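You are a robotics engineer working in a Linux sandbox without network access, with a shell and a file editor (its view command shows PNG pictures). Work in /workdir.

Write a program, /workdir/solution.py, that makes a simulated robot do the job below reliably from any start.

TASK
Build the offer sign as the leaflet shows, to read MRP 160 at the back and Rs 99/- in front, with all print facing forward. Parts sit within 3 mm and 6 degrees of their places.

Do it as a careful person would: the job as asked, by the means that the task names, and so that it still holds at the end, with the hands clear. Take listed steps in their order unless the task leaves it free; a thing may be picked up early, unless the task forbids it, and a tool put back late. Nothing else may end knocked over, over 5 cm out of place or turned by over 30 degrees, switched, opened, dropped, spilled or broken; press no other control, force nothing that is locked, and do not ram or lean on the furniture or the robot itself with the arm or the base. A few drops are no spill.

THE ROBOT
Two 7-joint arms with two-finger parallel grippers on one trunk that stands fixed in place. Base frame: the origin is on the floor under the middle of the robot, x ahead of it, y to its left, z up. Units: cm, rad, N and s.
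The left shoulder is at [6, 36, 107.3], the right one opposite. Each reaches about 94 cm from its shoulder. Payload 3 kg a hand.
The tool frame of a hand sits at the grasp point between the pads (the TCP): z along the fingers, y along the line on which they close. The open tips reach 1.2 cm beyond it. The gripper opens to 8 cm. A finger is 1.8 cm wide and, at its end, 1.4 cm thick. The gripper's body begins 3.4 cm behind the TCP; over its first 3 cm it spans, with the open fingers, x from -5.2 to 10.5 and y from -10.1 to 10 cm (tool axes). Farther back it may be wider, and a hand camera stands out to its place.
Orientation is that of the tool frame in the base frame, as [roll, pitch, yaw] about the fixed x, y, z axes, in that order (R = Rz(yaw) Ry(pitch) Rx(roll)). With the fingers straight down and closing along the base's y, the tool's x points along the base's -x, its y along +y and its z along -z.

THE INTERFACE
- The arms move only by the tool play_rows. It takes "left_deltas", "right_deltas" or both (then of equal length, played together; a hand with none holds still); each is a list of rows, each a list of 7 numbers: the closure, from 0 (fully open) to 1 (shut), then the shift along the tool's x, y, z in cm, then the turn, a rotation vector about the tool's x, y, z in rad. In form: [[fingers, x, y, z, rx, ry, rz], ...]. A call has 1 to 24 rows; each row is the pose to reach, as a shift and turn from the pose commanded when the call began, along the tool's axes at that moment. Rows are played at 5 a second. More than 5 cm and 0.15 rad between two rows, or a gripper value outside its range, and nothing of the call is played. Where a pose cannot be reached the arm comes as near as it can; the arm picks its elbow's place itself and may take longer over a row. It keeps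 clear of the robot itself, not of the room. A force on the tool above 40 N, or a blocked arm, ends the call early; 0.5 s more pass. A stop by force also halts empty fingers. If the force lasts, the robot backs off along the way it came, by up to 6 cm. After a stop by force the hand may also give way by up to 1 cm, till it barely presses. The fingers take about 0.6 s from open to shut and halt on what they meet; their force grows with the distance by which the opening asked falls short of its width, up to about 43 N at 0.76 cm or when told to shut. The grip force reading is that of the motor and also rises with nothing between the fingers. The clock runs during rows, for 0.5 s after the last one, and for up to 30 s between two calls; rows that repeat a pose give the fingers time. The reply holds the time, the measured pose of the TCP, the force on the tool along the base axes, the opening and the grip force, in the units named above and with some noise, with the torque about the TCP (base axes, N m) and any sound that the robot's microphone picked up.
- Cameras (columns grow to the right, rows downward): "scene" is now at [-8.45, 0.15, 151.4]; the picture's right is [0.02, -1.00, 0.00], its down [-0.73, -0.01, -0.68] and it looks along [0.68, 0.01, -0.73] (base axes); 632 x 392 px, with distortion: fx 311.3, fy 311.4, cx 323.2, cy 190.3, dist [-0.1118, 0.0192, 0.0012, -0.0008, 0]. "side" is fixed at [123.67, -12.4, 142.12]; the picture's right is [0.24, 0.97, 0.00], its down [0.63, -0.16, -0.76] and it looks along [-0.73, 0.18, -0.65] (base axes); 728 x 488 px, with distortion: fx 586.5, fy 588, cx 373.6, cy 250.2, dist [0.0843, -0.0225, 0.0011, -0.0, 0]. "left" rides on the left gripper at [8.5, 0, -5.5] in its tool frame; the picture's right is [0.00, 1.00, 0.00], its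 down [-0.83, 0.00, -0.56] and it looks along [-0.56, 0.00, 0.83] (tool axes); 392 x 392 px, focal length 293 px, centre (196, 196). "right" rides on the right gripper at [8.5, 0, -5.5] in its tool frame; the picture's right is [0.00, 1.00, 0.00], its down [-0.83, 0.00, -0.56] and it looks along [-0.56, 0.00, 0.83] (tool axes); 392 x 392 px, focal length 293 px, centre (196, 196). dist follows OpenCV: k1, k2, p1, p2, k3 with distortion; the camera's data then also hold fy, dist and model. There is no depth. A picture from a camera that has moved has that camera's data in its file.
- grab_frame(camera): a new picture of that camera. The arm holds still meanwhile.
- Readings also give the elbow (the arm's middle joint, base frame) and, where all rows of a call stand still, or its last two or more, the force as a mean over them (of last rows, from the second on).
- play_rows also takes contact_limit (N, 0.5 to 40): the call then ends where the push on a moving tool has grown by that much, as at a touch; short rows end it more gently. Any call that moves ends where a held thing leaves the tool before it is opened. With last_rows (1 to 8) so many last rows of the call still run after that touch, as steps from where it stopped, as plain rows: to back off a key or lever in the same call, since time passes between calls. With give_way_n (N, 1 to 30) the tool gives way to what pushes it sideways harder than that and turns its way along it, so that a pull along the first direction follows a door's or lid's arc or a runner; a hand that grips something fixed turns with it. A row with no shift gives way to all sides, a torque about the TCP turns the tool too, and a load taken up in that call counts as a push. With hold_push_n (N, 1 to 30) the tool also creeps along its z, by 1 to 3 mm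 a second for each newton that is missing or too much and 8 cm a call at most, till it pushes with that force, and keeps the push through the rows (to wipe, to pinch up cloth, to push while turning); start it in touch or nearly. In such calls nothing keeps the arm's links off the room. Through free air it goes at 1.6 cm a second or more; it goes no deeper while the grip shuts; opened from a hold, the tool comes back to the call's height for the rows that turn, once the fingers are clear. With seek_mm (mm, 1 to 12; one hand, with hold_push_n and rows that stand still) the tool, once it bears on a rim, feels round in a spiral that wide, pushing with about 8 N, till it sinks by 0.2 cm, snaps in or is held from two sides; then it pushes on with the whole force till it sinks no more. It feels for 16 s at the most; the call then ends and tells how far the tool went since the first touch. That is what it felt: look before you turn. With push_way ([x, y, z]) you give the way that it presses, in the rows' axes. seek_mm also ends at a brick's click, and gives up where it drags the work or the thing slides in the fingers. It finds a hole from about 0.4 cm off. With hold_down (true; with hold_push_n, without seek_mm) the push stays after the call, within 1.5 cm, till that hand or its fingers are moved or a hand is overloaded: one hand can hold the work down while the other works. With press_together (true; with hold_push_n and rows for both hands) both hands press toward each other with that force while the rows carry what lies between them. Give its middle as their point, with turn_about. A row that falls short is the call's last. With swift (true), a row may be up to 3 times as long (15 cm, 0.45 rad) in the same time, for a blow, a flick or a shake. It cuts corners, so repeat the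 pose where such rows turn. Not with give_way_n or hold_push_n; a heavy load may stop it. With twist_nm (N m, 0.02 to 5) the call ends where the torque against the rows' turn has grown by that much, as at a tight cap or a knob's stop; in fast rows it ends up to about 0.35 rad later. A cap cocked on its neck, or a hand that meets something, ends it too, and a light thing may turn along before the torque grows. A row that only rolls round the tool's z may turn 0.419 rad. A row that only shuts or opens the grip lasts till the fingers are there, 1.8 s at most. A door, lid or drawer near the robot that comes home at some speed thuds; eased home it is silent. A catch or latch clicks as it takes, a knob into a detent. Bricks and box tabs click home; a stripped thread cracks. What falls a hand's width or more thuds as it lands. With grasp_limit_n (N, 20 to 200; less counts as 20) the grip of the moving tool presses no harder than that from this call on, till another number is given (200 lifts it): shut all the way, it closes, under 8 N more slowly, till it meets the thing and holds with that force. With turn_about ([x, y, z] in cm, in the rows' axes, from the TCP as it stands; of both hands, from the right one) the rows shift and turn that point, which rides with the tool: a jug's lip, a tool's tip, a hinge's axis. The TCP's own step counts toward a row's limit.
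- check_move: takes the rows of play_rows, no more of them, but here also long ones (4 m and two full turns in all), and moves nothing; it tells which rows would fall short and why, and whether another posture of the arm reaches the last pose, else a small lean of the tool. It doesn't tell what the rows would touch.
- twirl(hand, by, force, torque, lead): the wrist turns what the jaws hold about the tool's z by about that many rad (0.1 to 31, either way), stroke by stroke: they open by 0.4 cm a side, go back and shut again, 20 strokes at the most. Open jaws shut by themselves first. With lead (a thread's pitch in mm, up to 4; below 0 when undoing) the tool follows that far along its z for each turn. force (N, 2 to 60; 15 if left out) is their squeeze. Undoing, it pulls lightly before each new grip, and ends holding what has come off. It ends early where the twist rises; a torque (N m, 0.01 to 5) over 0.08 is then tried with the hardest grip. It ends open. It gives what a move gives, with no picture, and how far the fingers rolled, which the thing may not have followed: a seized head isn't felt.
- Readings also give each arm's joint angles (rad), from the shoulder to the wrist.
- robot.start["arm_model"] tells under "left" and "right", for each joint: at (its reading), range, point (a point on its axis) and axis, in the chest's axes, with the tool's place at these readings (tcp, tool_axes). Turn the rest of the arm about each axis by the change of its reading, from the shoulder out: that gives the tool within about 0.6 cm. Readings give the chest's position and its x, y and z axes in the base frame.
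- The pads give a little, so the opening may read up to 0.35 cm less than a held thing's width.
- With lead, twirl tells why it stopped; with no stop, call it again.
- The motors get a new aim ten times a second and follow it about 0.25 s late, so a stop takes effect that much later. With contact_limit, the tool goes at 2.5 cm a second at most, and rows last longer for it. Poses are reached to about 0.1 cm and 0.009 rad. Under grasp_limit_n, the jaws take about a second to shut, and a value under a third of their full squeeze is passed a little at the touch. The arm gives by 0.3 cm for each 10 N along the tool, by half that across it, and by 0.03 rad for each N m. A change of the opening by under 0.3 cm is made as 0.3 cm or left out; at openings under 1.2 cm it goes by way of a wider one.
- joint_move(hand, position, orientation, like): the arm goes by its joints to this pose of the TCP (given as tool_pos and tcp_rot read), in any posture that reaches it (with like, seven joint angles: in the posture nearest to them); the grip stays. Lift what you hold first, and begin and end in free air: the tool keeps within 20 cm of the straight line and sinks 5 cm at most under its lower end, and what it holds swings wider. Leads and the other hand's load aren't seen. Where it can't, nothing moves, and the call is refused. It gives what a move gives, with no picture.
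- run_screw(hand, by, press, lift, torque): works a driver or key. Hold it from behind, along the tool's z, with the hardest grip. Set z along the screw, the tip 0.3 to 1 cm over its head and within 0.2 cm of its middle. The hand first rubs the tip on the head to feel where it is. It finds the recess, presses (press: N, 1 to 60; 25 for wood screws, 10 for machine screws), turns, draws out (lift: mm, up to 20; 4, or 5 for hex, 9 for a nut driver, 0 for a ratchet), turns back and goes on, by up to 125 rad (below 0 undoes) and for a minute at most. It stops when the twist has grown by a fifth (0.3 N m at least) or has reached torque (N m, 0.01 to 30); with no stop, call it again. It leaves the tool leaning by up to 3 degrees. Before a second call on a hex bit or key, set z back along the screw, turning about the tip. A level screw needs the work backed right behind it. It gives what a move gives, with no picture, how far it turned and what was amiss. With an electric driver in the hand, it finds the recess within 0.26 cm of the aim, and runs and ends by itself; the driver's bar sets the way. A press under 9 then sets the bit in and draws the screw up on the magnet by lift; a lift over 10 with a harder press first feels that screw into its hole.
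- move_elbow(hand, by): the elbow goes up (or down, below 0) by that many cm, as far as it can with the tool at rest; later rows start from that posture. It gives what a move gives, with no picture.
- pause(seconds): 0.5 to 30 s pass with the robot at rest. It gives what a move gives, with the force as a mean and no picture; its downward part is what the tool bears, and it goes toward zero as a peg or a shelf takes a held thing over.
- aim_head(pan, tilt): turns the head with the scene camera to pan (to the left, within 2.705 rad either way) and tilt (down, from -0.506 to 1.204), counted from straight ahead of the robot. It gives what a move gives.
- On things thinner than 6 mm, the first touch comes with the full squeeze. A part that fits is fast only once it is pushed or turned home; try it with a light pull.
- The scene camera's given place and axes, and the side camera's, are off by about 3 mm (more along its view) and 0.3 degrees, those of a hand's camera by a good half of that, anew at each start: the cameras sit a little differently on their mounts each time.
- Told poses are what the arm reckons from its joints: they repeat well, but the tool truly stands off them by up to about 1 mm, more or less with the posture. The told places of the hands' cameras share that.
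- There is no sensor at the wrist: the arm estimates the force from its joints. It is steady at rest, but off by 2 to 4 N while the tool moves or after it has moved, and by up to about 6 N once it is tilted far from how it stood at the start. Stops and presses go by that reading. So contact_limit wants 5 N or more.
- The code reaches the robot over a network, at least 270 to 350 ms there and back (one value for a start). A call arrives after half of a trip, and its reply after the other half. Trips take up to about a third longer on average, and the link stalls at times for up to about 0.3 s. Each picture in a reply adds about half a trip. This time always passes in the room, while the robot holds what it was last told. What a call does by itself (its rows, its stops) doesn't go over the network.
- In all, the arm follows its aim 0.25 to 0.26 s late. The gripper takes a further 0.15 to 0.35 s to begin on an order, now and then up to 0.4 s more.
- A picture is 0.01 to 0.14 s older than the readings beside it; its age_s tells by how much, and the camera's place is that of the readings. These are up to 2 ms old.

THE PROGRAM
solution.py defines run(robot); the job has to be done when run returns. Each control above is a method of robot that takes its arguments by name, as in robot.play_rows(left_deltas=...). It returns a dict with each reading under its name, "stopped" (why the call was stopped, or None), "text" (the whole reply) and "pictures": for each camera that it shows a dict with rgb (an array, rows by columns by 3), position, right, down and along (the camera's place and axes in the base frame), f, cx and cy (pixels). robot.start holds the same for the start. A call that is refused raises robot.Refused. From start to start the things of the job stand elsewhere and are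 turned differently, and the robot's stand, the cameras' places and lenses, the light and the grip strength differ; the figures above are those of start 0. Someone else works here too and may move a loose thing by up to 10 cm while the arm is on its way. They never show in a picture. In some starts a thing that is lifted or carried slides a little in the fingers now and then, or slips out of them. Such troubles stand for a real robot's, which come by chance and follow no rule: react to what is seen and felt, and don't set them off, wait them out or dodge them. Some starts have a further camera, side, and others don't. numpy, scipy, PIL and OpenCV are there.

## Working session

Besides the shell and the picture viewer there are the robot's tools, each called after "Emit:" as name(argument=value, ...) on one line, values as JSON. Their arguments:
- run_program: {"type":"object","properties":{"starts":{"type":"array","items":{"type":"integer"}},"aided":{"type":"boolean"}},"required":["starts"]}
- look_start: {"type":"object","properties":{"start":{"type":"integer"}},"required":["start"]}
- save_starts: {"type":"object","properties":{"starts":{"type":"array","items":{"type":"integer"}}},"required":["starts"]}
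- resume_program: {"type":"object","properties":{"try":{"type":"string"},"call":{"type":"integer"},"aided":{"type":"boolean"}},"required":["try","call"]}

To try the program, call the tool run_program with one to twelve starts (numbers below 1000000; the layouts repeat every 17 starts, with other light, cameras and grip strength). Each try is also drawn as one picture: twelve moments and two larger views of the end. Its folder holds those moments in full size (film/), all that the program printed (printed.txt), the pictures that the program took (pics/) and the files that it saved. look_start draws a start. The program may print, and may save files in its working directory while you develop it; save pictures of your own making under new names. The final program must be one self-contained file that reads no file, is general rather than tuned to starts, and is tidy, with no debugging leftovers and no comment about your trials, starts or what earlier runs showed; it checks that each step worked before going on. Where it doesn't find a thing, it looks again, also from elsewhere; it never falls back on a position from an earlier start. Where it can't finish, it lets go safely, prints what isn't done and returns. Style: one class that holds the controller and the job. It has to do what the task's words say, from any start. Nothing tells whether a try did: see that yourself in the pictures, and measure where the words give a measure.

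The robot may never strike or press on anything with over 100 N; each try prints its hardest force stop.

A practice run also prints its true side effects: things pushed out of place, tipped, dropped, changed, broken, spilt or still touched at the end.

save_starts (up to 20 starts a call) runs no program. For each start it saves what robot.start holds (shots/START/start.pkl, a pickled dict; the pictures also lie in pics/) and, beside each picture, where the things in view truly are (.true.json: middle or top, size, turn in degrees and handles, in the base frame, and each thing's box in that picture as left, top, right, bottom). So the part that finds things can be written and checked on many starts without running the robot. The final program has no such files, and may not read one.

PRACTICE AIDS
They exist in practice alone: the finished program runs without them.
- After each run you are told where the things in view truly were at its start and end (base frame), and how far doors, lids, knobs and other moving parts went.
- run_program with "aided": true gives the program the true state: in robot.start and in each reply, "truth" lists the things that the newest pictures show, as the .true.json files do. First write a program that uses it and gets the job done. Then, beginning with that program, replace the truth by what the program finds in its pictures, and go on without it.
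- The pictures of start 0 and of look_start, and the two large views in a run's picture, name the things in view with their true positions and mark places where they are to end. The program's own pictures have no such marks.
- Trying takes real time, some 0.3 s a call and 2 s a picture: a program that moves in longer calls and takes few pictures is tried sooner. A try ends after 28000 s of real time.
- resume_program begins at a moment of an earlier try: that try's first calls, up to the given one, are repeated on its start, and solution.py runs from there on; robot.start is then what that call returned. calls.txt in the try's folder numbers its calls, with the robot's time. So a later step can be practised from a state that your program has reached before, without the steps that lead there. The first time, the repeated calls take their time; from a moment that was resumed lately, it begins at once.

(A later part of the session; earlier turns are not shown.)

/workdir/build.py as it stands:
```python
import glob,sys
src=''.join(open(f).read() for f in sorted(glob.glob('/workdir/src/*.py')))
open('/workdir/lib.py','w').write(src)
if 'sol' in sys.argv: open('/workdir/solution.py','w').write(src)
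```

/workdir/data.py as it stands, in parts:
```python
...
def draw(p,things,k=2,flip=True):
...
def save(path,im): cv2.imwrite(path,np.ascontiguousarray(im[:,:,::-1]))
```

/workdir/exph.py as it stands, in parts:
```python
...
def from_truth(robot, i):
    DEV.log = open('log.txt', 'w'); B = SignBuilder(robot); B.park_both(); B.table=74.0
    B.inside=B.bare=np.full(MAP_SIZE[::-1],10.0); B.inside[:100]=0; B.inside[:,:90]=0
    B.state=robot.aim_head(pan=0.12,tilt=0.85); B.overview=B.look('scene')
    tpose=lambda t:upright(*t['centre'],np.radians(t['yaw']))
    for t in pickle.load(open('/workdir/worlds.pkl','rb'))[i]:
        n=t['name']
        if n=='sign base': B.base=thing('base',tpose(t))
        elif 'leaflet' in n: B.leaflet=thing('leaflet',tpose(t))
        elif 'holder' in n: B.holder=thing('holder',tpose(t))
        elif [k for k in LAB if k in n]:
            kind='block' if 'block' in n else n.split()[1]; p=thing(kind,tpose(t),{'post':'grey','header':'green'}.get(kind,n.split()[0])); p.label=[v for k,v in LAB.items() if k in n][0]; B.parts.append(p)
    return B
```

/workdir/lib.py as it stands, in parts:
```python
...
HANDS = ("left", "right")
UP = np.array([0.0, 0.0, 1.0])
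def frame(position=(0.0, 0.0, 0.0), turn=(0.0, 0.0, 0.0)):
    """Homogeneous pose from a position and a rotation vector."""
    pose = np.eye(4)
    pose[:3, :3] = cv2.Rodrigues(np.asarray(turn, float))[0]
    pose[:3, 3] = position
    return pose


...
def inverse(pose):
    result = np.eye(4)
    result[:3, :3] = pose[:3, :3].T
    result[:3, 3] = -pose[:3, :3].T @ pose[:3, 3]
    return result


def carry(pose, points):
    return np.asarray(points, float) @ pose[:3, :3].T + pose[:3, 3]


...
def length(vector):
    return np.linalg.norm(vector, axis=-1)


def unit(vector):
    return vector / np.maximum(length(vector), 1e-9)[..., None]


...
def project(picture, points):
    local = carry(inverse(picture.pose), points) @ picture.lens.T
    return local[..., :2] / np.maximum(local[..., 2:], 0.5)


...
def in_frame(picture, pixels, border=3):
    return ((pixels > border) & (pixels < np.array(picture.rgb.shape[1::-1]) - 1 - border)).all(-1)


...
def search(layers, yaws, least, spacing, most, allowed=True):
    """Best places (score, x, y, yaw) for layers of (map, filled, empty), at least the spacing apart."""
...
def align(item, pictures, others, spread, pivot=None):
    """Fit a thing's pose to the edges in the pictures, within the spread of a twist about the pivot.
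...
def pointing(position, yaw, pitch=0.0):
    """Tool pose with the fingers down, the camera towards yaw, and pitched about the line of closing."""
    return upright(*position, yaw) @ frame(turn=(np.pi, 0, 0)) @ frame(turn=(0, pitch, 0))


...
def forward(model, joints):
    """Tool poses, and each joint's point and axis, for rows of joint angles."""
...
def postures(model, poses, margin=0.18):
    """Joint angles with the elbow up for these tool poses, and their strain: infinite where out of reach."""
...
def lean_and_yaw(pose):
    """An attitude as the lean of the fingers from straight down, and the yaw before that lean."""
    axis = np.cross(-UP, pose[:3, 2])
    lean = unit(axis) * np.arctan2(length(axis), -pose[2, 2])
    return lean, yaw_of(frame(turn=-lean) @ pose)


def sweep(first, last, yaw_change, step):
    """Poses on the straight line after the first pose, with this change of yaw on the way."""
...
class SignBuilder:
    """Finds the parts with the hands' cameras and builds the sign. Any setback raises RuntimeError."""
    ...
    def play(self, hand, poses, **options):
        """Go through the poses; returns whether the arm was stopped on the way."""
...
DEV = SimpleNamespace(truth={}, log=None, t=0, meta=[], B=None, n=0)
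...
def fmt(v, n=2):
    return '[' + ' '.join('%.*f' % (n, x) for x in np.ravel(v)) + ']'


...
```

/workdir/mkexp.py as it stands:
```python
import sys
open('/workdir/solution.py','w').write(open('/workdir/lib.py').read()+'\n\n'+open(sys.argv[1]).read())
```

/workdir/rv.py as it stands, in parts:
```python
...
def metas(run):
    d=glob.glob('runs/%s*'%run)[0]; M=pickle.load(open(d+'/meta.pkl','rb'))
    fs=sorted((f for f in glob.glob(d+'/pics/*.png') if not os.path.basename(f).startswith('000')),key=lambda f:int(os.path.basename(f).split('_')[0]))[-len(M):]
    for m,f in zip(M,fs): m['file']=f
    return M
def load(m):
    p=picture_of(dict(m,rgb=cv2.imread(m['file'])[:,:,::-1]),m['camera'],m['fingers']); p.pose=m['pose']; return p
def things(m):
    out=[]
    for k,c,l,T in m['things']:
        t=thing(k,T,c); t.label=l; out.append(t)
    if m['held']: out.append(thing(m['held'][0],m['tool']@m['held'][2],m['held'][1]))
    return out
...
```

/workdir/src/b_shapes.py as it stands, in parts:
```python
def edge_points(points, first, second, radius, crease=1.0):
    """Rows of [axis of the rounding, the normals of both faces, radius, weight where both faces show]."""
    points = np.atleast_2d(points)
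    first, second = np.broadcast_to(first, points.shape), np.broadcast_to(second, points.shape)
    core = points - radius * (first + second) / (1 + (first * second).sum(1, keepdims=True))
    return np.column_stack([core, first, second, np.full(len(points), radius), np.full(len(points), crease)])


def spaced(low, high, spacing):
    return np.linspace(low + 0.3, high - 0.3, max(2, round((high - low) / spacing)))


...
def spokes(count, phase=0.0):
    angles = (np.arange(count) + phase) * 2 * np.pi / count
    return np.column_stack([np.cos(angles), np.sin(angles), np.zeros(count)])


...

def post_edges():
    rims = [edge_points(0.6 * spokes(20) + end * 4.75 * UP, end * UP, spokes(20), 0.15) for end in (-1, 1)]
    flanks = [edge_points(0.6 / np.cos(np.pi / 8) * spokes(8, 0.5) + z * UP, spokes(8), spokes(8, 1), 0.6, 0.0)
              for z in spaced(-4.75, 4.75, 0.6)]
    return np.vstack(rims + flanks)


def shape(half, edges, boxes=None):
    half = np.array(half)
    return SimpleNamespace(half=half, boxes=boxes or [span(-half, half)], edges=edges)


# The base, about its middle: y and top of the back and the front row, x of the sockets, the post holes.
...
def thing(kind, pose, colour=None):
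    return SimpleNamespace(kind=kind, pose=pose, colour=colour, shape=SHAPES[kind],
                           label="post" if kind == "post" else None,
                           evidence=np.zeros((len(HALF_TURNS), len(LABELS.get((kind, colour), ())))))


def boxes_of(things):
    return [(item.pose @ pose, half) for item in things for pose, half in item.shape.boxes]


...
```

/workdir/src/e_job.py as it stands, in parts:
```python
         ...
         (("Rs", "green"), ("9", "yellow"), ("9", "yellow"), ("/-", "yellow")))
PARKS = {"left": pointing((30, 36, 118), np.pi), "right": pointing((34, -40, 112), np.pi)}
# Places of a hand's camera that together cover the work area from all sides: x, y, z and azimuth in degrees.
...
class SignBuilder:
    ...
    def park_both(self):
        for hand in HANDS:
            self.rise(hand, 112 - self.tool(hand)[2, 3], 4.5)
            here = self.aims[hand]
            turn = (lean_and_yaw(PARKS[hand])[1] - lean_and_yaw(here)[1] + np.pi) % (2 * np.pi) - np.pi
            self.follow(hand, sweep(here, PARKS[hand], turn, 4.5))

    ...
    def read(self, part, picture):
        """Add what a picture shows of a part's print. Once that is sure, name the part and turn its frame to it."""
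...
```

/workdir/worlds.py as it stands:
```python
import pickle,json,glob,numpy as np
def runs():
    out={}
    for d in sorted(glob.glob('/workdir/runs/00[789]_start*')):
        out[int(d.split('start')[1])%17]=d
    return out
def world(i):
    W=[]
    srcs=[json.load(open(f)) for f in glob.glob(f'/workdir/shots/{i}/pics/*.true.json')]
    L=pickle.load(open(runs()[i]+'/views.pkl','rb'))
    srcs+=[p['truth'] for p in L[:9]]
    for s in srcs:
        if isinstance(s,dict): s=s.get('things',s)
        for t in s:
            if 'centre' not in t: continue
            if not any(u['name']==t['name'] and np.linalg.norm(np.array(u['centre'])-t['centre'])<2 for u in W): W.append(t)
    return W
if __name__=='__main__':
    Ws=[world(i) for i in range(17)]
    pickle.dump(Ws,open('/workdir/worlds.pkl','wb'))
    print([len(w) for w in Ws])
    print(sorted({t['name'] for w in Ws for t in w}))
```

```bash
cd /workdir && cat > e3.py <<'E'
def run(robot):
    DEV.log = open('log.txt', 'w'); B = SignBuilder(robot)
    def rep(tag,h):
        st=B.state; print(tag,'t%.1f'%st['t'],fmt(st[h+'_joint angles']),fmt(st[h+'_elbow'],1),fmt(st[h+'_tool_pos']),st['stopped'] or '')
    def go(h,goal,turn=None):
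        here=B.aims[h]
        turn=(lean_and_yaw(goal)[1]-lean_and_yaw(here)[1]+np.pi)%(2*np.pi)-np.pi if turn is None else turn
        B.play(h,sweep(here,goal,turn,4.5)); rep('go ',h)
        j=postures(B.models[h],goal[None])[0]; print('   plan',fmt(j),fmt(forward(B.models[h],j)[1][0,3],1))
    def elb(h,by):
        try: B.state=robot.move_elbow(hand=h,by=by)
        except robot.Refused as e: print('refused',str(e)[:200]); return
        rep('elb',h)
    h='left'
    go(h,pointing((52,30,120),np.pi)); elb(h,15); print(B.state['text'][:400])
    go(h,pointing((60,14,112),np.pi/2)); elb(h,15)
    go(h,pointing((60,14,112),0.2)); elb(h,15); elb(h,15)
    go(h,pointing((60,14,112),np.pi)); go(h,pointing((45,14,112),-np.pi/2+0.3)); elb(h,15); elb(h,3)
    go(h,pointing((50,34,125),np.pi)); elb(h,15)
    h='right'
    go(h,pointing((45,-24,112),0.2)); elb(h,15); elb(h,15)
E
python build.py && python mkexp.py e3.py
```

```text
(no output)
```

Emit:
run_program(starts=[9], aided=true)

```text
start 9: the program ran to its end; ended at 39 s after 18 calls; force stops 0; side effects: none; picture: runs/016_start9/film.png
truly, at the start (base frame, cm): sign base middle [52.8, 2.1, 76.9], turned 0.0 degrees; red word block middle [71.4, -2.1, 76.3], turned 44.0 degrees; white one block middle [31.7, -7.3, 76.3], turned -179.0 degrees; white six block middle [74.4, 26.0, 76.3], turned 6.0 degrees; white zero block middle [37.8, -13.8, 76.3], turned -148.0 degrees; green word block middle [58.2, -7.4, 76.3], turned -165.0 degrees; yellow nine block middle [66.5, -1.3, 76.3], turned 50.0 degrees; yellow nine block middle [29.2, -15.4, 76.3], turned -86.0 degrees; yellow stroke block middle [38.1, -9.2, 76.3], turned 22.0 degrees; sign post middle [60.4, 13.0, 79.3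], turned -95.0 degrees; sign post middle [65.2, 12.6, 79.3], turned -95.0 degrees; sign header middle [41.4, 12.0, 77.1], turned 6.0 degrees; sign leaflet middle [49.2, 32.8, 87.3], turned 2.0 degrees; yellow five block middle [67.5, 3.5, 76.3], turned -2.0 degrees; white eight block middle [38.2, -3.5, 76.3], turned -4.0 degrees; post holder middle [62.8, 12.8, 75.5], turned 85.0 degrees
truly, at the end (base frame, cm): sign base middle [52.8, 2.1, 76.9], turned 0.0 degrees; red word block middle [71.4, -2.1, 76.3], turned 44.0 degrees; white one block middle [31.7, -7.3, 76.3], turned -179.0 degrees; white six block middle [74.4, 26.0, 76.3], turned 6.0 degrees; white zero block middle [37.8, -13.8, 76.3], turned -148.0 degrees; green word block middle [58.2, -7.4, 76.3], turned -165.0 degrees; yellow nine block middle [66.5, -1.3, 76.3], turned 50.0 degrees; yellow nine block middle [29.2, -15.4, 76.3], turned -86.0 degrees; yellow stroke block middle [38.1, -9.2, 76.3], turned 22.0 degrees; sign post middle [60.4, 13.0, 79.3], turned -95.0 degrees; sign post middle [65.2, 12.6, 79.3], turned -95.0 degrees; sign header middle [41.4, 12.0, 77.1], turned 6.0 degrees; white eight block middle [38.2, -3.5, 76.3], turned -4.0 degrees; sign leaflet middle [49.2, 32.8, 87.3], turned 2.0 degrees
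go  t1.5 [0.11 -0.31 0.02 2.07 0.01 1.37 0.12] [4.3 36.0 139.9] [52.05 30.03 119.96] 
   plan [0.13 -0.31 0.00 2.07 0.00 1.38 0.13] [4.3 36.2 139.9]
elb t2.7 [0.11 -0.30 0.02 2.07 0.01 1.38 0.12] [4.3 36.0 139.9] [52.06 30.02 119.98] 
t: 2.7
left_tool_pos: [52.06, 30.02, 119.98]
left_tcp_rot: [3.141, 0.0, -3.141]
left_wrist_force: [-0.8, 2.1, -0.4]
left_wrist_torque: [-0.4, -0.03, 0.1]
left_opening: 8.0
left_grasp_force: 0.1
left_joint angles: [0.106, -0.305, 0.019, 2.068, 0.007, 1.379, 0.124]
left_elbow: [4.29, 35.99, 139.91]
left hand out of reach, approached as far as the arm can: row 1
right_tool_pos: [59.05, -11.63, 104.04
go  t6.1 [0.30 0.07 0.09 1.85 -0.01 1.22 -1.18] [15.9 32.2 138.2] [59.93 13.99 112.05] 
   plan [0.39 0.08 0.00 1.85 0.00 1.22 -1.18] [15.8 32.0 138.2]
elb t7.3 [0.30 0.07 0.09 1.85 -0.01 1.22 -1.18] [15.8 32.2 138.2] [59.99 14.00 112.01] 
go  t10.3 [0.25 0.07 0.14 1.85 -0.01 1.22 -2.55] [15.9 32.3 138.2] [59.99 14.02 112.01] 
   plan [0.39 0.08 0.00 1.85 0.00 1.22 -2.55] [15.8 32.0 138.2]
elb t11.5 [0.25 0.07 0.14 1.85 -0.01 1.22 -2.55] [15.9 32.3 138.2] [59.99 14.01 112.01] 
elb t12.6 [0.25 0.07 0.14 1.85 -0.01 1.22 -2.55] [15.9 32.3 138.2] [59.99 14.01 112.01] 
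go  t18.9 [0.32 0.08 0.07 1.85 -0.01 1.22 0.40] [15.9 32.1 138.2] [59.99 13.98 111.99] 
   plan [0.39 0.08 0.00 1.85 0.00 1.22 0.39] [15.8 32.0 138.2]
go  t23.0 [-0.41 -0.51 0.80 2.29 0.38 1.25 2.07] [-1.1 26.5 137.7] [44.99 14.02 112.00] 
   plan [0.51 -0.34 0.00 2.30 0.00 1.18 -3.90] [3.7 37.3 139.9]
elb t24.2 [-0.41 -0.51 0.80 2.29 0.38 1.24 2.07] [-1.1 26.5 137.7] [45.02 14.06 112.00] 
elb t25.4 [-0.41 -0.51 0.80 2.29 0.38 1.24 2.07] [-1.1 26.5 137.7] [45.02 14.05 112.00] 
go  t29.2 [-0.18 -0.37 0.18 2.00 0.07 1.51 -0.02] [2.4 33.8 139.7] [50.05 34.02 124.98] 
   plan [0.05 -0.37 0.00 2.00 0.00 1.51 0.05] [2.4 36.2 139.8]
elb t30.3 [-0.18 -0.37 0.18 2.00 0.07 1.51 -0.02] [2.4 33.8 139.7] [50.06 34.01 124.98] 
go  t36.9 [-1.56 -1.72 0.88 2.25 1.22 2.20 2.07] [12.0 -3.9 107.8] [45.59 -23.65 111.72] 
   plan [0.30 -0.46 0.00 2.41 -0.00 1.19 -3.04] [-0.4 -38.0 139.3]
elb t38.1 [-1.56 -1.72 0.88 2.25 1.22 2.20 2.07] [12.0 -3.9 107.8] [45.58 -23.65 111.74] 
elb t39.2 [-1.56 -1.72 0.88 2.25 1.22 2.20 2.07] [12.0 -3.9 107.8] [45.58 -23.65 111.74]
```

```bash
cd /workdir && cat > t10.py <<'E'
from data import *
import re,glob
st=pickle.load(open('shots/0/start.pkl','rb')); B=SignBuilder(SimpleNamespace(start=st))
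R=[]
for f in glob.glob('runs/01[0-5]*/log.txt'):
    for l in open(f):
        m=re.search(r'play (l|r) .* q\[([^\]]*)\]',l)
        if m: R.append((m.group(1),np.array(m.group(2).split(),float)))
for h in HANDS:
    q=np.array([r[1] for r in R if r[0]==h[0]]); M=B.models[h]
    T,P,_=forward(M,q); j,s=postures(M,T,0.0); P0=forward(M,j)[1]
    sh=P[:,0]; ax=unit(P[:,4]-sh)
    e=lambda P:unit((P[:,3]-sh)-((P[:,3]-sh)*ax).sum(1,keepdims=True)*ax)
    sw=np.arctan2((np.cross(e(P0),e(P))*ax).sum(1),(e(P0)*e(P)).sum(1))
    print(h,len(q))
    for lo in np.arange(-3.75,2.1,.5):
        k=(j[:,6]>=lo)&(j[:,6]<lo+.5)&np.isfinite(s)
        if k.sum(): print('q7 %.2f n%d swivel'%(lo+.25,k.sum()),np.percentile(sw[k],[0,10,50,90,100]),'dy',np.percentile((P-P0)[k,3,1],[0,50,100]).round(1),'ymax %.0f'%P[k,3,1].max())
E
python t10.py
```

```text
left 469
q7 -3.00 n32 swivel [-0.55 -0.47 -0.12  0.18  0.49] dy [-6.5  2.  11.3] ymax 38
q7 -2.50 n50 swivel [-0.54 -0.4  -0.13 -0.02  0.13] dy [-1.7  2.8  9.2] ymax 41
q7 -2.00 n25 swivel [-0.65 -0.58 -0.3  -0.19 -0.14] dy [2.1 4.3 8. ] ymax 27
q7 -1.50 n8 swivel [-0.36 -0.31 -0.26  0.3   0.42] dy [-3.7  3.5  5.7] ymax 34
q7 -1.00 n101 swivel [-0.44 -0.37 -0.1   0.33  0.7 ] dy [-9.2  2.2  8. ] ymax 44
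q7 -0.50 n40 swivel [-0.35 -0.34 -0.2  -0.11  0.03] dy [-0.6  4.2  5.8] ymax 35
q7 0.00 n52 swivel [-0.47 -0.39 -0.    0.21  0.47] dy [-14.2   0.   14.2] ymax 49
q7 0.50 n128 swivel [-0.13 -0.04  0.05  0.43  0.62] dy [-8.4 -1.   2.8] ymax 30
q7 1.00 n15 swivel [-0.25 -0.18 -0.17 -0.04  0.26] dy [-2.4  2.6  3.8] ymax 25
q7 1.50 n18 swivel [-0.   -0.    0.    0.16  0.37] dy [-3.6 -0.   0. ] ymax 26
right 283
q7 -3.50 n6 swivel [0.14 0.14 0.63 0.63 0.63] dy [-10.2 -10.2  -1. ] ymax -23
q7 -3.00 n21 swivel [0.07 0.08 0.51 0.62 0.62] dy [-10.2  -8.2  -0.9] ymax -23
q7 -2.50 n36 swivel [-0.21 -0.21 -0.    0.51  0.54] dy [-10.4   0.    5.5] ymax -22
q7 -2.00 n6 swivel [0.07 0.08 0.09 0.26 0.43] dy [-8.7 -1.5 -1.3] ymax -24
q7 -1.50 n26 swivel [-0.54 -0.5   0.41  0.48  0.48] dy [-7.5 -6.7  7.7] ymax -16
q7 -1.00 n43 swivel [-0.58 -0.3  -0.    0.07  0.37] dy [-5.4  0.  14.6] ymax -22
q7 -0.50 n7 swivel [0.29 0.37 0.47 0.55 0.55] dy [-11.3  -9.7  -6. ] ymax -32
q7 0.00 n37 swivel [-0.42 -0.37 -0.    0.24  0.72] dy [-21.6   0.    9.3] ymax -15
q7 0.50 n48 swivel [-0.48 -0.36 -0.03  0.1   0.2 ] dy [-2.9  0.7 10.8] ymax -20
q7 1.00 n16 swivel [0.13 0.13 0.16 0.19 0.21] dy [-3.4 -2.4 -2.2] ymax -18
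q7 1.50 n10 swivel [-0.   -0.    0.14  0.28  0.28] dy [-6.6 -3.1  0. ] ymax -20
q7 2.00 n14 swivel [-0.1  -0.1  -0.09 -0.06 -0.05] dy [1.  1.9 2.1] ymax -20
```

```bash
cd /workdir && python - <<'E'
import re
s=open('e3.py').read()
i=s.index("    h='left'")
s=s[:i]+"""    B.park_both()
    h='left'
    go(h,pointing((55,8,110),np.pi)); go(h,pointing((72,2,98),np.pi/2)); go(h,pointing((72,2,98),-0.3)); elb(h,15); elb(h,15)
    go(h,pointing((62,2,98),-0.3));go(h,pointing((75,2,98),-0.5));elb(h,3);elb(h,3)
    go(h,pointing((72,2,98),np.pi/2)); elb(h,10); go(h,pointing((60,8,112),np.pi/2)); go(h,pointing((60,35,124),np.pi/2)); elb(h,15)
    go(h,pointing((38,10,112),0)); elb(h,15); elb(h,15)
"""
open('e3.py','w').write(s)
s=open('src/e_job.py').read()
s=s.replace('"left": pointing((30, 36, 118), np.pi)','"left": pointing((61, 35, 124), np.pi / 2)')
open('src/e_job.py','w').write(s)
E
python build.py && python mkexp.py e3.py
```

```text
(no output)
```

Emit:
run_program(starts=[9], aided=true)

```text
start 9: the program ran to its end; ended at 48 s after 22 calls; force stops 0; side effects: none; picture: runs/017_start9/film.png
truly, at the start (base frame, cm): sign base middle [52.8, 2.1, 76.9], turned 0.0 degrees; red word block middle [71.4, -2.1, 76.3], turned 44.0 degrees; white one block middle [31.7, -7.3, 76.3], turned -179.0 degrees; white six block middle [74.4, 26.0, 76.3], turned 6.0 degrees; white zero block middle [37.8, -13.8, 76.3], turned -148.0 degrees; green word block middle [58.2, -7.4, 76.3], turned -165.0 degrees; yellow nine block middle [66.5, -1.3, 76.3], turned 50.0 degrees; yellow nine block middle [29.2, -15.4, 76.3], turned -86.0 degrees; yellow stroke block middle [38.1, -9.2, 76.3], turned 22.0 degrees; sign post middle [60.4,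 13.0, 79.3], turned -95.0 degrees; sign post middle [65.2, 12.6, 79.3], turned -95.0 degrees; sign header middle [41.4, 12.0, 77.1], turned 6.0 degrees; sign leaflet middle [49.2, 32.8, 87.3], turned 2.0 degrees; yellow five block middle [67.5, 3.5, 76.3], turned -2.0 degrees; white eight block middle [38.2, -3.5, 76.3], turned -4.0 degrees; post holder middle [62.8, 12.8, 75.5], turned 85.0 degrees
truly, at the end (base frame, cm): sign base middle [52.8, 2.1, 76.9], turned 0.0 degrees; red word block middle [71.4, -2.1, 76.3], turned 44.0 degrees; white one block middle [31.7, -7.3, 76.3], turned -179.0 degrees; white six block middle [74.4, 26.0, 76.3], turned 6.0 degrees; white zero block middle [37.8, -13.8, 76.3], turned -148.0 degrees; green word block middle [58.2, -7.4, 76.3], turned -165.0 degrees; yellow nine block middle [66.5, -1.3, 76.3], turned 50.0 degrees; yellow nine block middle [29.2, -15.4, 76.3], turned -86.0 degrees; yellow stroke block middle [38.1, -9.2, 76.3], turned 22.0 degrees; sign post middle [60.4, 13.0, 79.3], turned -95.0 degrees; sign post middle [65.2, 12.6, 79.3], turned -95.0 degrees; sign header middle [41.4, 12.0, 77.1], turned 6.0 degrees; white eight block middle [38.2, -3.5, 76.3], turned -4.0 degrees; sign leaflet middle [49.2, 32.8, 87.3], turned 2.0 degrees; post holder middle [62.8, 12.8, 75.5], turned 85.0 degrees
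go  t12.4 [0.27 0.04 0.26 1.95 -0.01 1.16 0.53] [14.2 31.6 138.6] [55.01 7.97 109.91] 
   plan [0.52 0.03 0.00 1.96 0.00 1.15 0.52] [14.0 31.4 138.7]
go  t15.8 [0.23 0.75 0.36 1.24 -0.26 1.20 -0.98] [31.7 26.9 125.3] [71.99 1.97 97.95] 
   plan [0.48 0.71 0.00 1.26 -0.00 1.17 -1.10] [29.9 23.7 125.9]
go  t19.7 [0.05 0.81 0.65 1.25 -0.48 1.23 -2.74] [33.1 29.7 124.4] [71.98 2.03 98.01] 
   plan [0.48 0.71 0.00 1.26 -0.00 1.17 -2.97] [29.9 23.7 125.9]
elb t21.3 [0.29 0.72 0.27 1.26 -0.19 1.18 -2.87] [31.1 26.1 125.7] [71.95 1.98 98.02] 
elb t22.5 [0.32 0.72 0.23 1.26 -0.16 1.18 -2.88] [30.9 25.8 125.8] [71.97 2.03 98.01] 
go  t24.6 [0.30 0.43 0.28 1.74 -0.14 0.99 -2.81] [24.7 27.8 132.8] [62.05 1.91 98.04] 
   plan [0.55 0.41 0.00 1.75 0.00 0.99 -2.90] [23.2 25.5 133.0]
go  t26.8 [0.30 0.85 0.27 1.03 -0.21 1.28 -3.09] [33.1 25.3 122.0] [74.97 2.01 97.99] 
   plan [0.46 0.84 0.00 1.04 -0.00 1.27 -3.18] [32.0 23.2 122.3]
elb t28.0 [0.30 0.85 0.27 1.03 -0.21 1.28 -3.09] [33.1 25.3 122.0] [74.97 2.01 98.02] 
elb t29.1 [0.30 0.85 0.27 1.03 -0.21 1.28 -3.09] [33.1 25.3 122.0] [74.97 2.01 98.02] 
go  t34.8 [0.51 0.71 -0.06 1.26 0.04 1.18 -1.11] [29.6 23.2 125.9] [72.04 1.98 98.05] 
   plan [0.48 0.71 0.00 1.26 -0.00 1.17 -1.10] [29.9 23.7 125.9]
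elb t35.9 [0.51 0.71 -0.05 1.26 0.04 1.18 -1.11] [29.6 23.2 125.9] [72.03 1.99 98.03] 
go  t38.5 [0.52 0.15 -0.05 1.75 0.01 1.24 -1.09] [17.5 29.8 137.2] [60.01 7.96 111.88] 
   plan [0.48 0.15 0.00 1.74 0.00 1.24 -1.09] [17.6 30.0 137.3]
go  t40.7 [0.28 -0.07 -0.25 1.71 -0.01 1.49 -1.54] [12.3 36.3 139.3] [60.05 35.07 124.03] 
   plan [0.02 -0.06 0.00 1.71 0.00 1.50 -1.55] [12.3 35.9 139.4]
elb t41.8 [0.28 -0.06 -0.25 1.71 -0.02 1.49 -1.54] [12.3 36.3 139.3] [60.06 35.00 124.02] 
go  t46.0 [0.75 -0.45 -0.06 2.40 -0.03 1.19 -2.43] [1.7 40.7 139.3] [37.99 10.09 112.00] 
   plan [0.68 -0.45 0.00 2.40 0.00 1.19 -2.46] [1.1 40.0 139.4]
elb t47.2 [0.75 -0.45 -0.06 2.40 -0.03 1.19 -2.43] [1.7 40.7 139.3] [37.99 10.09 112.00] 
elb t48.3 [0.75 -0.45 -0.06 2.40 -0.03 1.19 -2.43] [1.7 40.7 139.3] [37.99 10.09 112.00]
```

```bash
cd /workdir && cat > t11.py <<'E'
from rv import *
M=metas('015_start17')
for i,m in enumerate(M):
    if m['held'] and m['held'][0]=='post' or i>=len(M)-30: print(i,m['camera'][0],'%.0f'%m['t'],'H' if m['held'] else '',end=' | ')
print(); print([t for t in M[-1]['truth'] if 'post' in t['name']])
E
python t11.py; grep -nE 'post|SURVEY' runs/015_start17/log.txt | grep -v ' \. ' | cut -c1-200 | head -50
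```

```text
81 l 427 H | 82 l 432 H | 83 l 434 H | 99 l 531 H | 100 l 537 H | 101 l 539 H | 102 l 562 H | 103 l 563 H | 104 l 577 H | 105 l 579 H | 106 l 598 H | 176 l 1016  | 177 l 1020  | 178 l 1024  | 179 r 1035  | 180 r 1042  | 181 r 1047  | 182 r 1051  | 183 r 1054  | 184 r 1059  | 185 r 1076  | 186 r 1083  | 187 r 1088  | 188 r 1092  | 189 r 1095  | 190 r 1100  | 191 l 1107  | 192 l 1112  | 193 l 1115  | 194 l 1119  | 195 l 1123  | 196 l 1143  | 197 l 1147  | 198 l 1150  | 199 l 1154  | 200 l 1158  | 201 l 1169  | 202 l 1173  | 203 l 1180  | 204 l 1184  | 205 l 1188  | 
[{'name': 'sign post', 'centre': [67.1, 21.3, 74.6], 'size': [1.2, 1.2, 9.5], 'yaw': 41.0, 'tilt': 90, 'foot_top_z': [73.8, 75.4]}, {'name': 'sign post', 'centre': [66.5, 17.0, 74.6], 'size': [1.2, 1.2, 9.5], 'yaw': 46.0, 'tilt': 90, 'foot_top_z': [73.8, 75.4]}, {'name': 'post holder', 'centre': [81.1, 15.0, 75.5], 'size': [4.0, 8.4, 3.0], 'yaw': 70.0, 'tilt': 0, 'foot_top_z': [74.0, 77.0]}]
69: 107.0 SURVEY table 74.13 left[-0.06 -0.04 -0.00][-0.1 -0.0 0.0] right[0.07 0.06 0.01][-0.1 0.0 0.1]
84: 107.0     post grey post [83.4 14.1 79.5] err [-0.04 -0.08 0.17] yaw 180.0 tilt 0.0/0
85: 107.0     post grey post [78.9 15.7 79.5] err [-0.01 -0.06 0.17] yaw 180.0 tilt 0.0/0
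372: 412.9 MOVE post left to slot w1.20 cost 0.5 lean 0->0
375: 417.5   confirm post q[0.89] moved [0.05 0.02 -0.00][-0.0 0.0 0.0] err [0.03 -0.04 0.17] yaw 180.0 tilt 0.0/0
378: 420.5   confirm post q[0.91] moved [-0.01 0.00 -0.00][-0.0 -0.0 0.0] err [0.03 -0.04 0.17] yaw 180.0 tilt 0.0/0
381: 422.7   confirm post q[0.84] moved [0.03 0.01 -0.00][-0.0 -0.0 -0.0] err [0.06 -0.02 0.17] yaw 180.0 tilt 0.0/0
385: 426.7   hold post q[0.84 0.71 0.80 0.78 0.81] moved [0.04 -0.08 0.01][-0.9 -0.1 0.0] err [0.07 -0.21 0.23] yaw 180.0 tilt 1.1/0
388: 431.6   hold post q[0.91] moved [0.08 -0.08 0.02][-0.7 -1.2 -0.0] err [-0.05 -0.16 0.25] yaw 180.0 tilt 1.4/1
392: 433.7   hold post q[0.88 0.76 0.77 0.74 0.71] moved [0.00 -0.01 0.02][-0.1 -0.2 -0.0] err [-0.11 -0.15 0.23] yaw -179.9 tilt 0.3/1
401: 442.9   sits post q[0.74] moved [-0.02 -0.00 0.29][-0.0 -0.2 0.0] err [0.03 -0.17 0.47] yaw 165.3 tilt 0.3/0
402: 442.9 SETBACK the post post does not sit in its place <- build:1488 assemble:1478 carry_out:1443 put:1431
457: 500.1 SURVEY table 74.13 left[-0.06 -0.04 -0.00][-0.1 -0.0 0.0] right[0.07 0.06 0.01][-0.1 0.0 0.1]
472: 500.1     post grey post [83.4 14.0 79.5] err [-0.02 -0.16 0.23] yaw 179.9 tilt 0.0/0
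473: 500.1 MOVE post left to slot w1.20 cost 1.6 lean 0->0
477: 520.8   confirm post q[0.86] moved [0.01 -0.13 -0.00][0.0 -0.0 -0.0] err [-0.00 -0.29 0.23] yaw 179.9 tilt 0.0/0
480: 524.5   confirm post q[0.86] moved [-0.01 -0.10 -0.00][0.0 -0.0 -0.0] err [-0.01 -0.38 0.22] yaw 179.9 tilt 0.0/0
483: 526.7   confirm post q[0.82] moved [-0.02 0.02 -0.00][0.0 0.0 0.0] err [-0.03 -0.36 0.22] yaw 179.9 tilt 0.0/0
487: 530.8   hold post q[0.85 0.81 0.82 0.84 0.74] moved [0.06 0.14 0.05][1.4 -0.3 0.0] err [-0.02 -0.22 0.12] yaw 179.9 tilt 1.4/1
491: 536.9   hold post q[0.71 0.64 0.65 0.63 0.66] moved [-0.01 -0.06 0.00][-0.3 -0.1 -0.0] err [-0.38 0.35 0.21] yaw 178.8 tilt 0.7/6
495: 539.1   hold post q[0.81 0.75 0.83 0.75 0.78] moved [-0.11 0.14 -0.38][2.1 1.7 0.0] err [-0.58 0.52 -0.21] yaw 179.7 tilt 2.7/6
504: 561.6   hold post q[0.55 0.54 0.51 0.43 0.37] moved [-0.01 0.01 -0.02][0.0 -0.0 -0.0] err [-0.94 0.94 -0.35] yaw -177.3 tilt 0.2/16
508: 563.3   hold post q[0.62 0.64 0.63 0.62 0.52] moved [-0.18 0.26 0.36][4.3 3.2 0.0] err [-1.08 1.20 0.01] yaw -177.3 tilt 5.4/16
517: 577.4   hold post q[0.78 0.70 0.68 0.70 0.76] moved [-0.09 -0.05 -0.00][-0.1 0.4 -0.0] err [-1.48 1.52 -0.46] yaw -174.6 tilt 0.6/30
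521: 579.1   hold post q[0.83 0.78 0.78 0.85 0.75] moved [0.05 -0.09 -0.57][-0.3 -0.1 -0.0] err [-1.30 1.51 -1.12] yaw -175.1 tilt 0.5/30
529: 595.5 SETBACK the post post does not go in <- build:1488 assemble:1478 carry_out:1443 put:1422 insert:1403
532: 597.8   hold post q[0.78 0.60 0.59 0.56 0.60] moved [-0.01 -0.00 -0.01][-0.1 0.1 -0.0] err [0.45 -0.55 1.24] yaw 167.8 tilt 0.5/2
538: 605.1   confirm post q[0.24] moved [0.07 0.05 0.00][0.0 -0.0 0.0] err [2.57 -1.95 4.28] yaw -103.4 tilt 0.0/90
539: 605.1 SETBACK the post post is not where it should be <- build:1486 free_hand:1457 put:1427 confirm:1320
596: 657.2 SURVEY table 74.13 left[-0.06 -0.04 -0.00][-0.1 -0.0 0.0] right[0.07 0.06 0.01][-0.1 0.0 0.1]
611: 657.2 SETBACK the post post is not to be seen <- build:1488 assemble:1478 next_move:1282
683: 759.9 SURVEY table 74.13 left[-0.06 -0.04 -0.00][-0.1 -0.0 0.0] right[0.07 0.06 0.01][-0.1 0.0 0.1]
698: 759.9 SETBACK the post post is not to be seen <- build:1488 assemble:1478 next_move:1282
751: 827.2 SURVEY table 74.13 left[-0.06 -0.04 -0.00][-0.1 -0.0 0.0] right[0.07 0.06 0.01][-0.1 0.0 0.1]
766: 827.2 SETBACK the post post is not to be seen <- build:1488 assemble:1478 next_move:1282
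836: 923.6 SURVEY table 74.13 left[-0.06 -0.04 -0.00][-0.1 -0.0 0.0] right[0.07 0.06 0.01][-0.1 0.0 0.1]
851: 923.6 SETBACK the post post is not to be seen <- build:1488 assemble:1478 next_move:1282
905: 991.1 SURVEY table 74.13 left[-0.06 -0.04 -0.00][-0.1 -0.0 0.0] right[0.07 0.06 0.01][-0.1 0.0 0.1]
920: 991.1 SETBACK the post post is not to be seen <- build:1488 assemble:1478 next_move:1282
975:1058.8 SURVEY table 74.13 left[-0.06 -0.04 -0.00][-0.1 -0.0 0.0] right[0.07 0.06 0.01][-0.1 0.0 0.1]
990:1058.8 SETBACK the post post is not to be seen <- build:1488 assemble:1478 next_move:1282
1040:1123.1 SURVEY table 74.13 left[-0.06 -0.04 -0.00][-0.1 -0.0 0.0] right[0.07 0.06 0.01][-0.1 0.0 0.1]
1055:1123.1 SETBACK the post post is not to be seen <- build:1488 assemble:1478 next_move:1282
```

```bash
cd /workdir && cat > crop.py <<'E'
# crop.py RUN idx[:x,y,z] ... : zoomed crops round the held/nearest post or a point, raw | overlay
from rv import *
def crop(m,pt,r=6.0,size=380,over=True,T=None):
    p=load(m); c=project(p,np.array(pt)); d=carry(inverse(p.pose),pt)[2]; R=int(r*293/d); k=size/(2*R)
    K=int(np.ceil(k)); im=draw(p,(T if T is not None else [t for t in things(m) if t.kind!='leaflet']) if over else [],K,flip=False)
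    im=cv2.getRectSubPix(im,(2*R*K,2*R*K),tuple((c+.5)*K)); im=cv2.resize(im,(size,size),interpolation=cv2.INTER_AREA)
    return im[::-1,::-1] if m['camera'] in HANDS else im
def grid(ims,n=3):
    ims=list(ims)
    while len(ims)%n: ims.append(ims[0]*0)
    save('v/a.png',np.vstack([np.hstack(ims[i:i+n]) for i in range(0,len(ims),n)]))
E
cat > t11.py <<'E'
from crop import *
M=metas('015_start17'); ims=[]
for i in (80,81,83):
    m=M[i]; ims.append(crop(m,m['tool'][:3,3]-(0,0,3.5),7,over=False))
ims.append(crop(M[84],(62.1,10.1,82),6,over=False))
best=sorted(range(176,206),key=lambda i:length(M[i]['pose'][:3,3]-(67,19,74.6))+100*(not in_frame(load(M[i]),project(load(M[i]),np.array([67,19,74.6])),60)))[:2]
for i in best: ims.append(crop(M[i],(67,19,74.6),7,over=False))
print(best); grid(ims)
E
python t11.py
```

```text
[205, 204]
```

View /workdir/v/a.png

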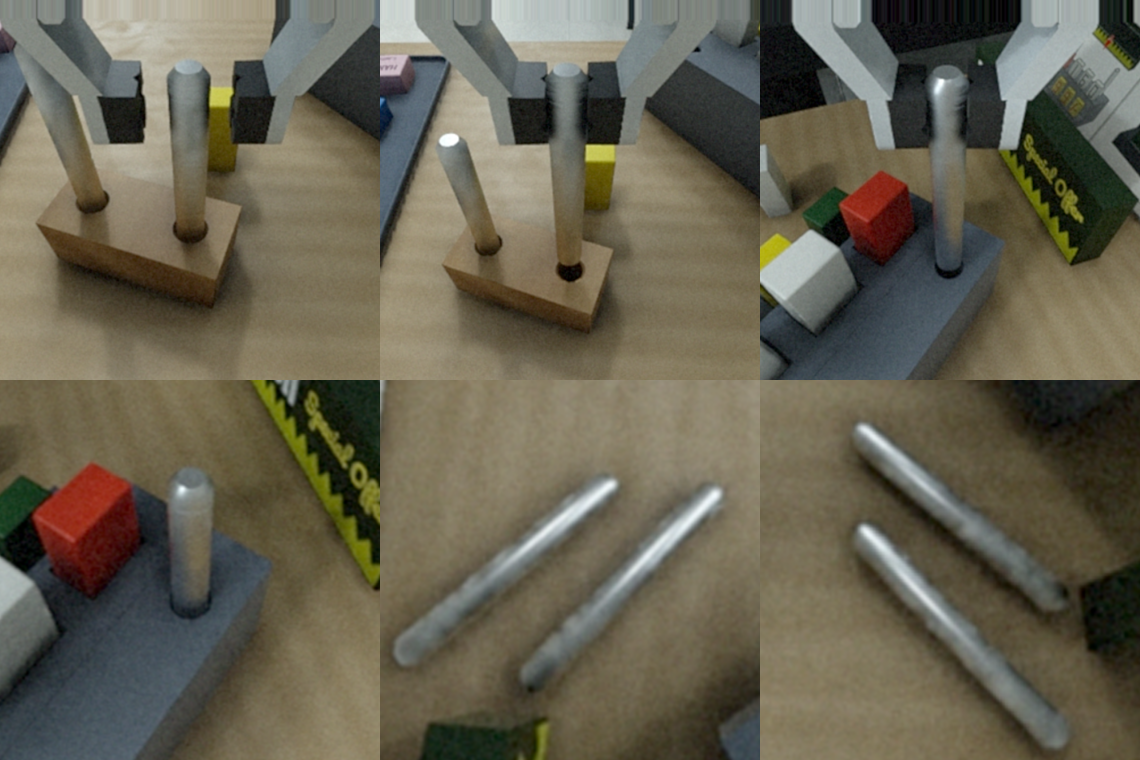

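```bash
cd /workdir && python - <<'E'
s=open('src/b_shapes.py').read()
i=s.index('def post_edges'); j=s.index('def shape(')
s=s[:i]+'''def post_edges():
    """A rod whose ends taper to flat tips."""
    rows = [edge_points(0.6 / np.cos(np.pi / 8) * spokes(8, 0.5) + z * UP, spokes(8), spokes(8, 1), 0.6, 0.0)
            for z in spaced(-4.3, 4.3, 0.7)]
    for end in (-UP, UP):
        taper = unit(0.45 * spokes(24) + 0.24 * end)
        rows += [edge_points(0.36 * spokes(24) + 4.75 * end, end, taper, 0.03, 0.7),
                 edge_points(0.6 * spokes(24) + 4.3 * end, taper, spokes(24), 0.03, 0.0)]
    return np.vstack(rows)


'''+s[j:]
open('src/b_shapes.py','w').write(s)
E
python build.py; cat > t11.py <<'E'
from crop import *
M=metas('015_start17'); ims=[]
for i,c in ((80,None),(84,None),(83,None)):
    m=M[i]; p=load(m); T=things(m); tr=min([t for t in m['truth'] if t['name']=='sign post'],key=lambda t:length(np.array(t['centre'])-m['tool'][:3,3]))
    post=thing('post',frame(tr['centre']),'grey'); others=[t for t in T if t.kind not in('leaflet',) and length(t.pose[:3,3]-tr['centre'])>1.5 and not (t.kind=='post' and i==83 and t.pose[2,3]<80)]
    q=align(post,[p],boxes_of(others),(0.08,0.08,0.08,0.005,0.005,0.001)); print(q,post.pose[:3,3]-tr['centre'])
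    ims+=[crop(m,post.pose[:3,3]+(0,0,4.3),1.6,T=[post]+others),crop(m,post.pose[:3,3]-(0,0,4.3 if i==83 else 2),1.8,T=[post]+others)]
grid(ims[0::2]+ims[1::2])
E
python t11.py
```

```text
0.7686746987951807 [ 0.05  0.01 -0.04]
0.9311224489795917 [-0.07 -0.12  0.02]
0.828996282527881 [-0.06 -0.16  0.06]
```

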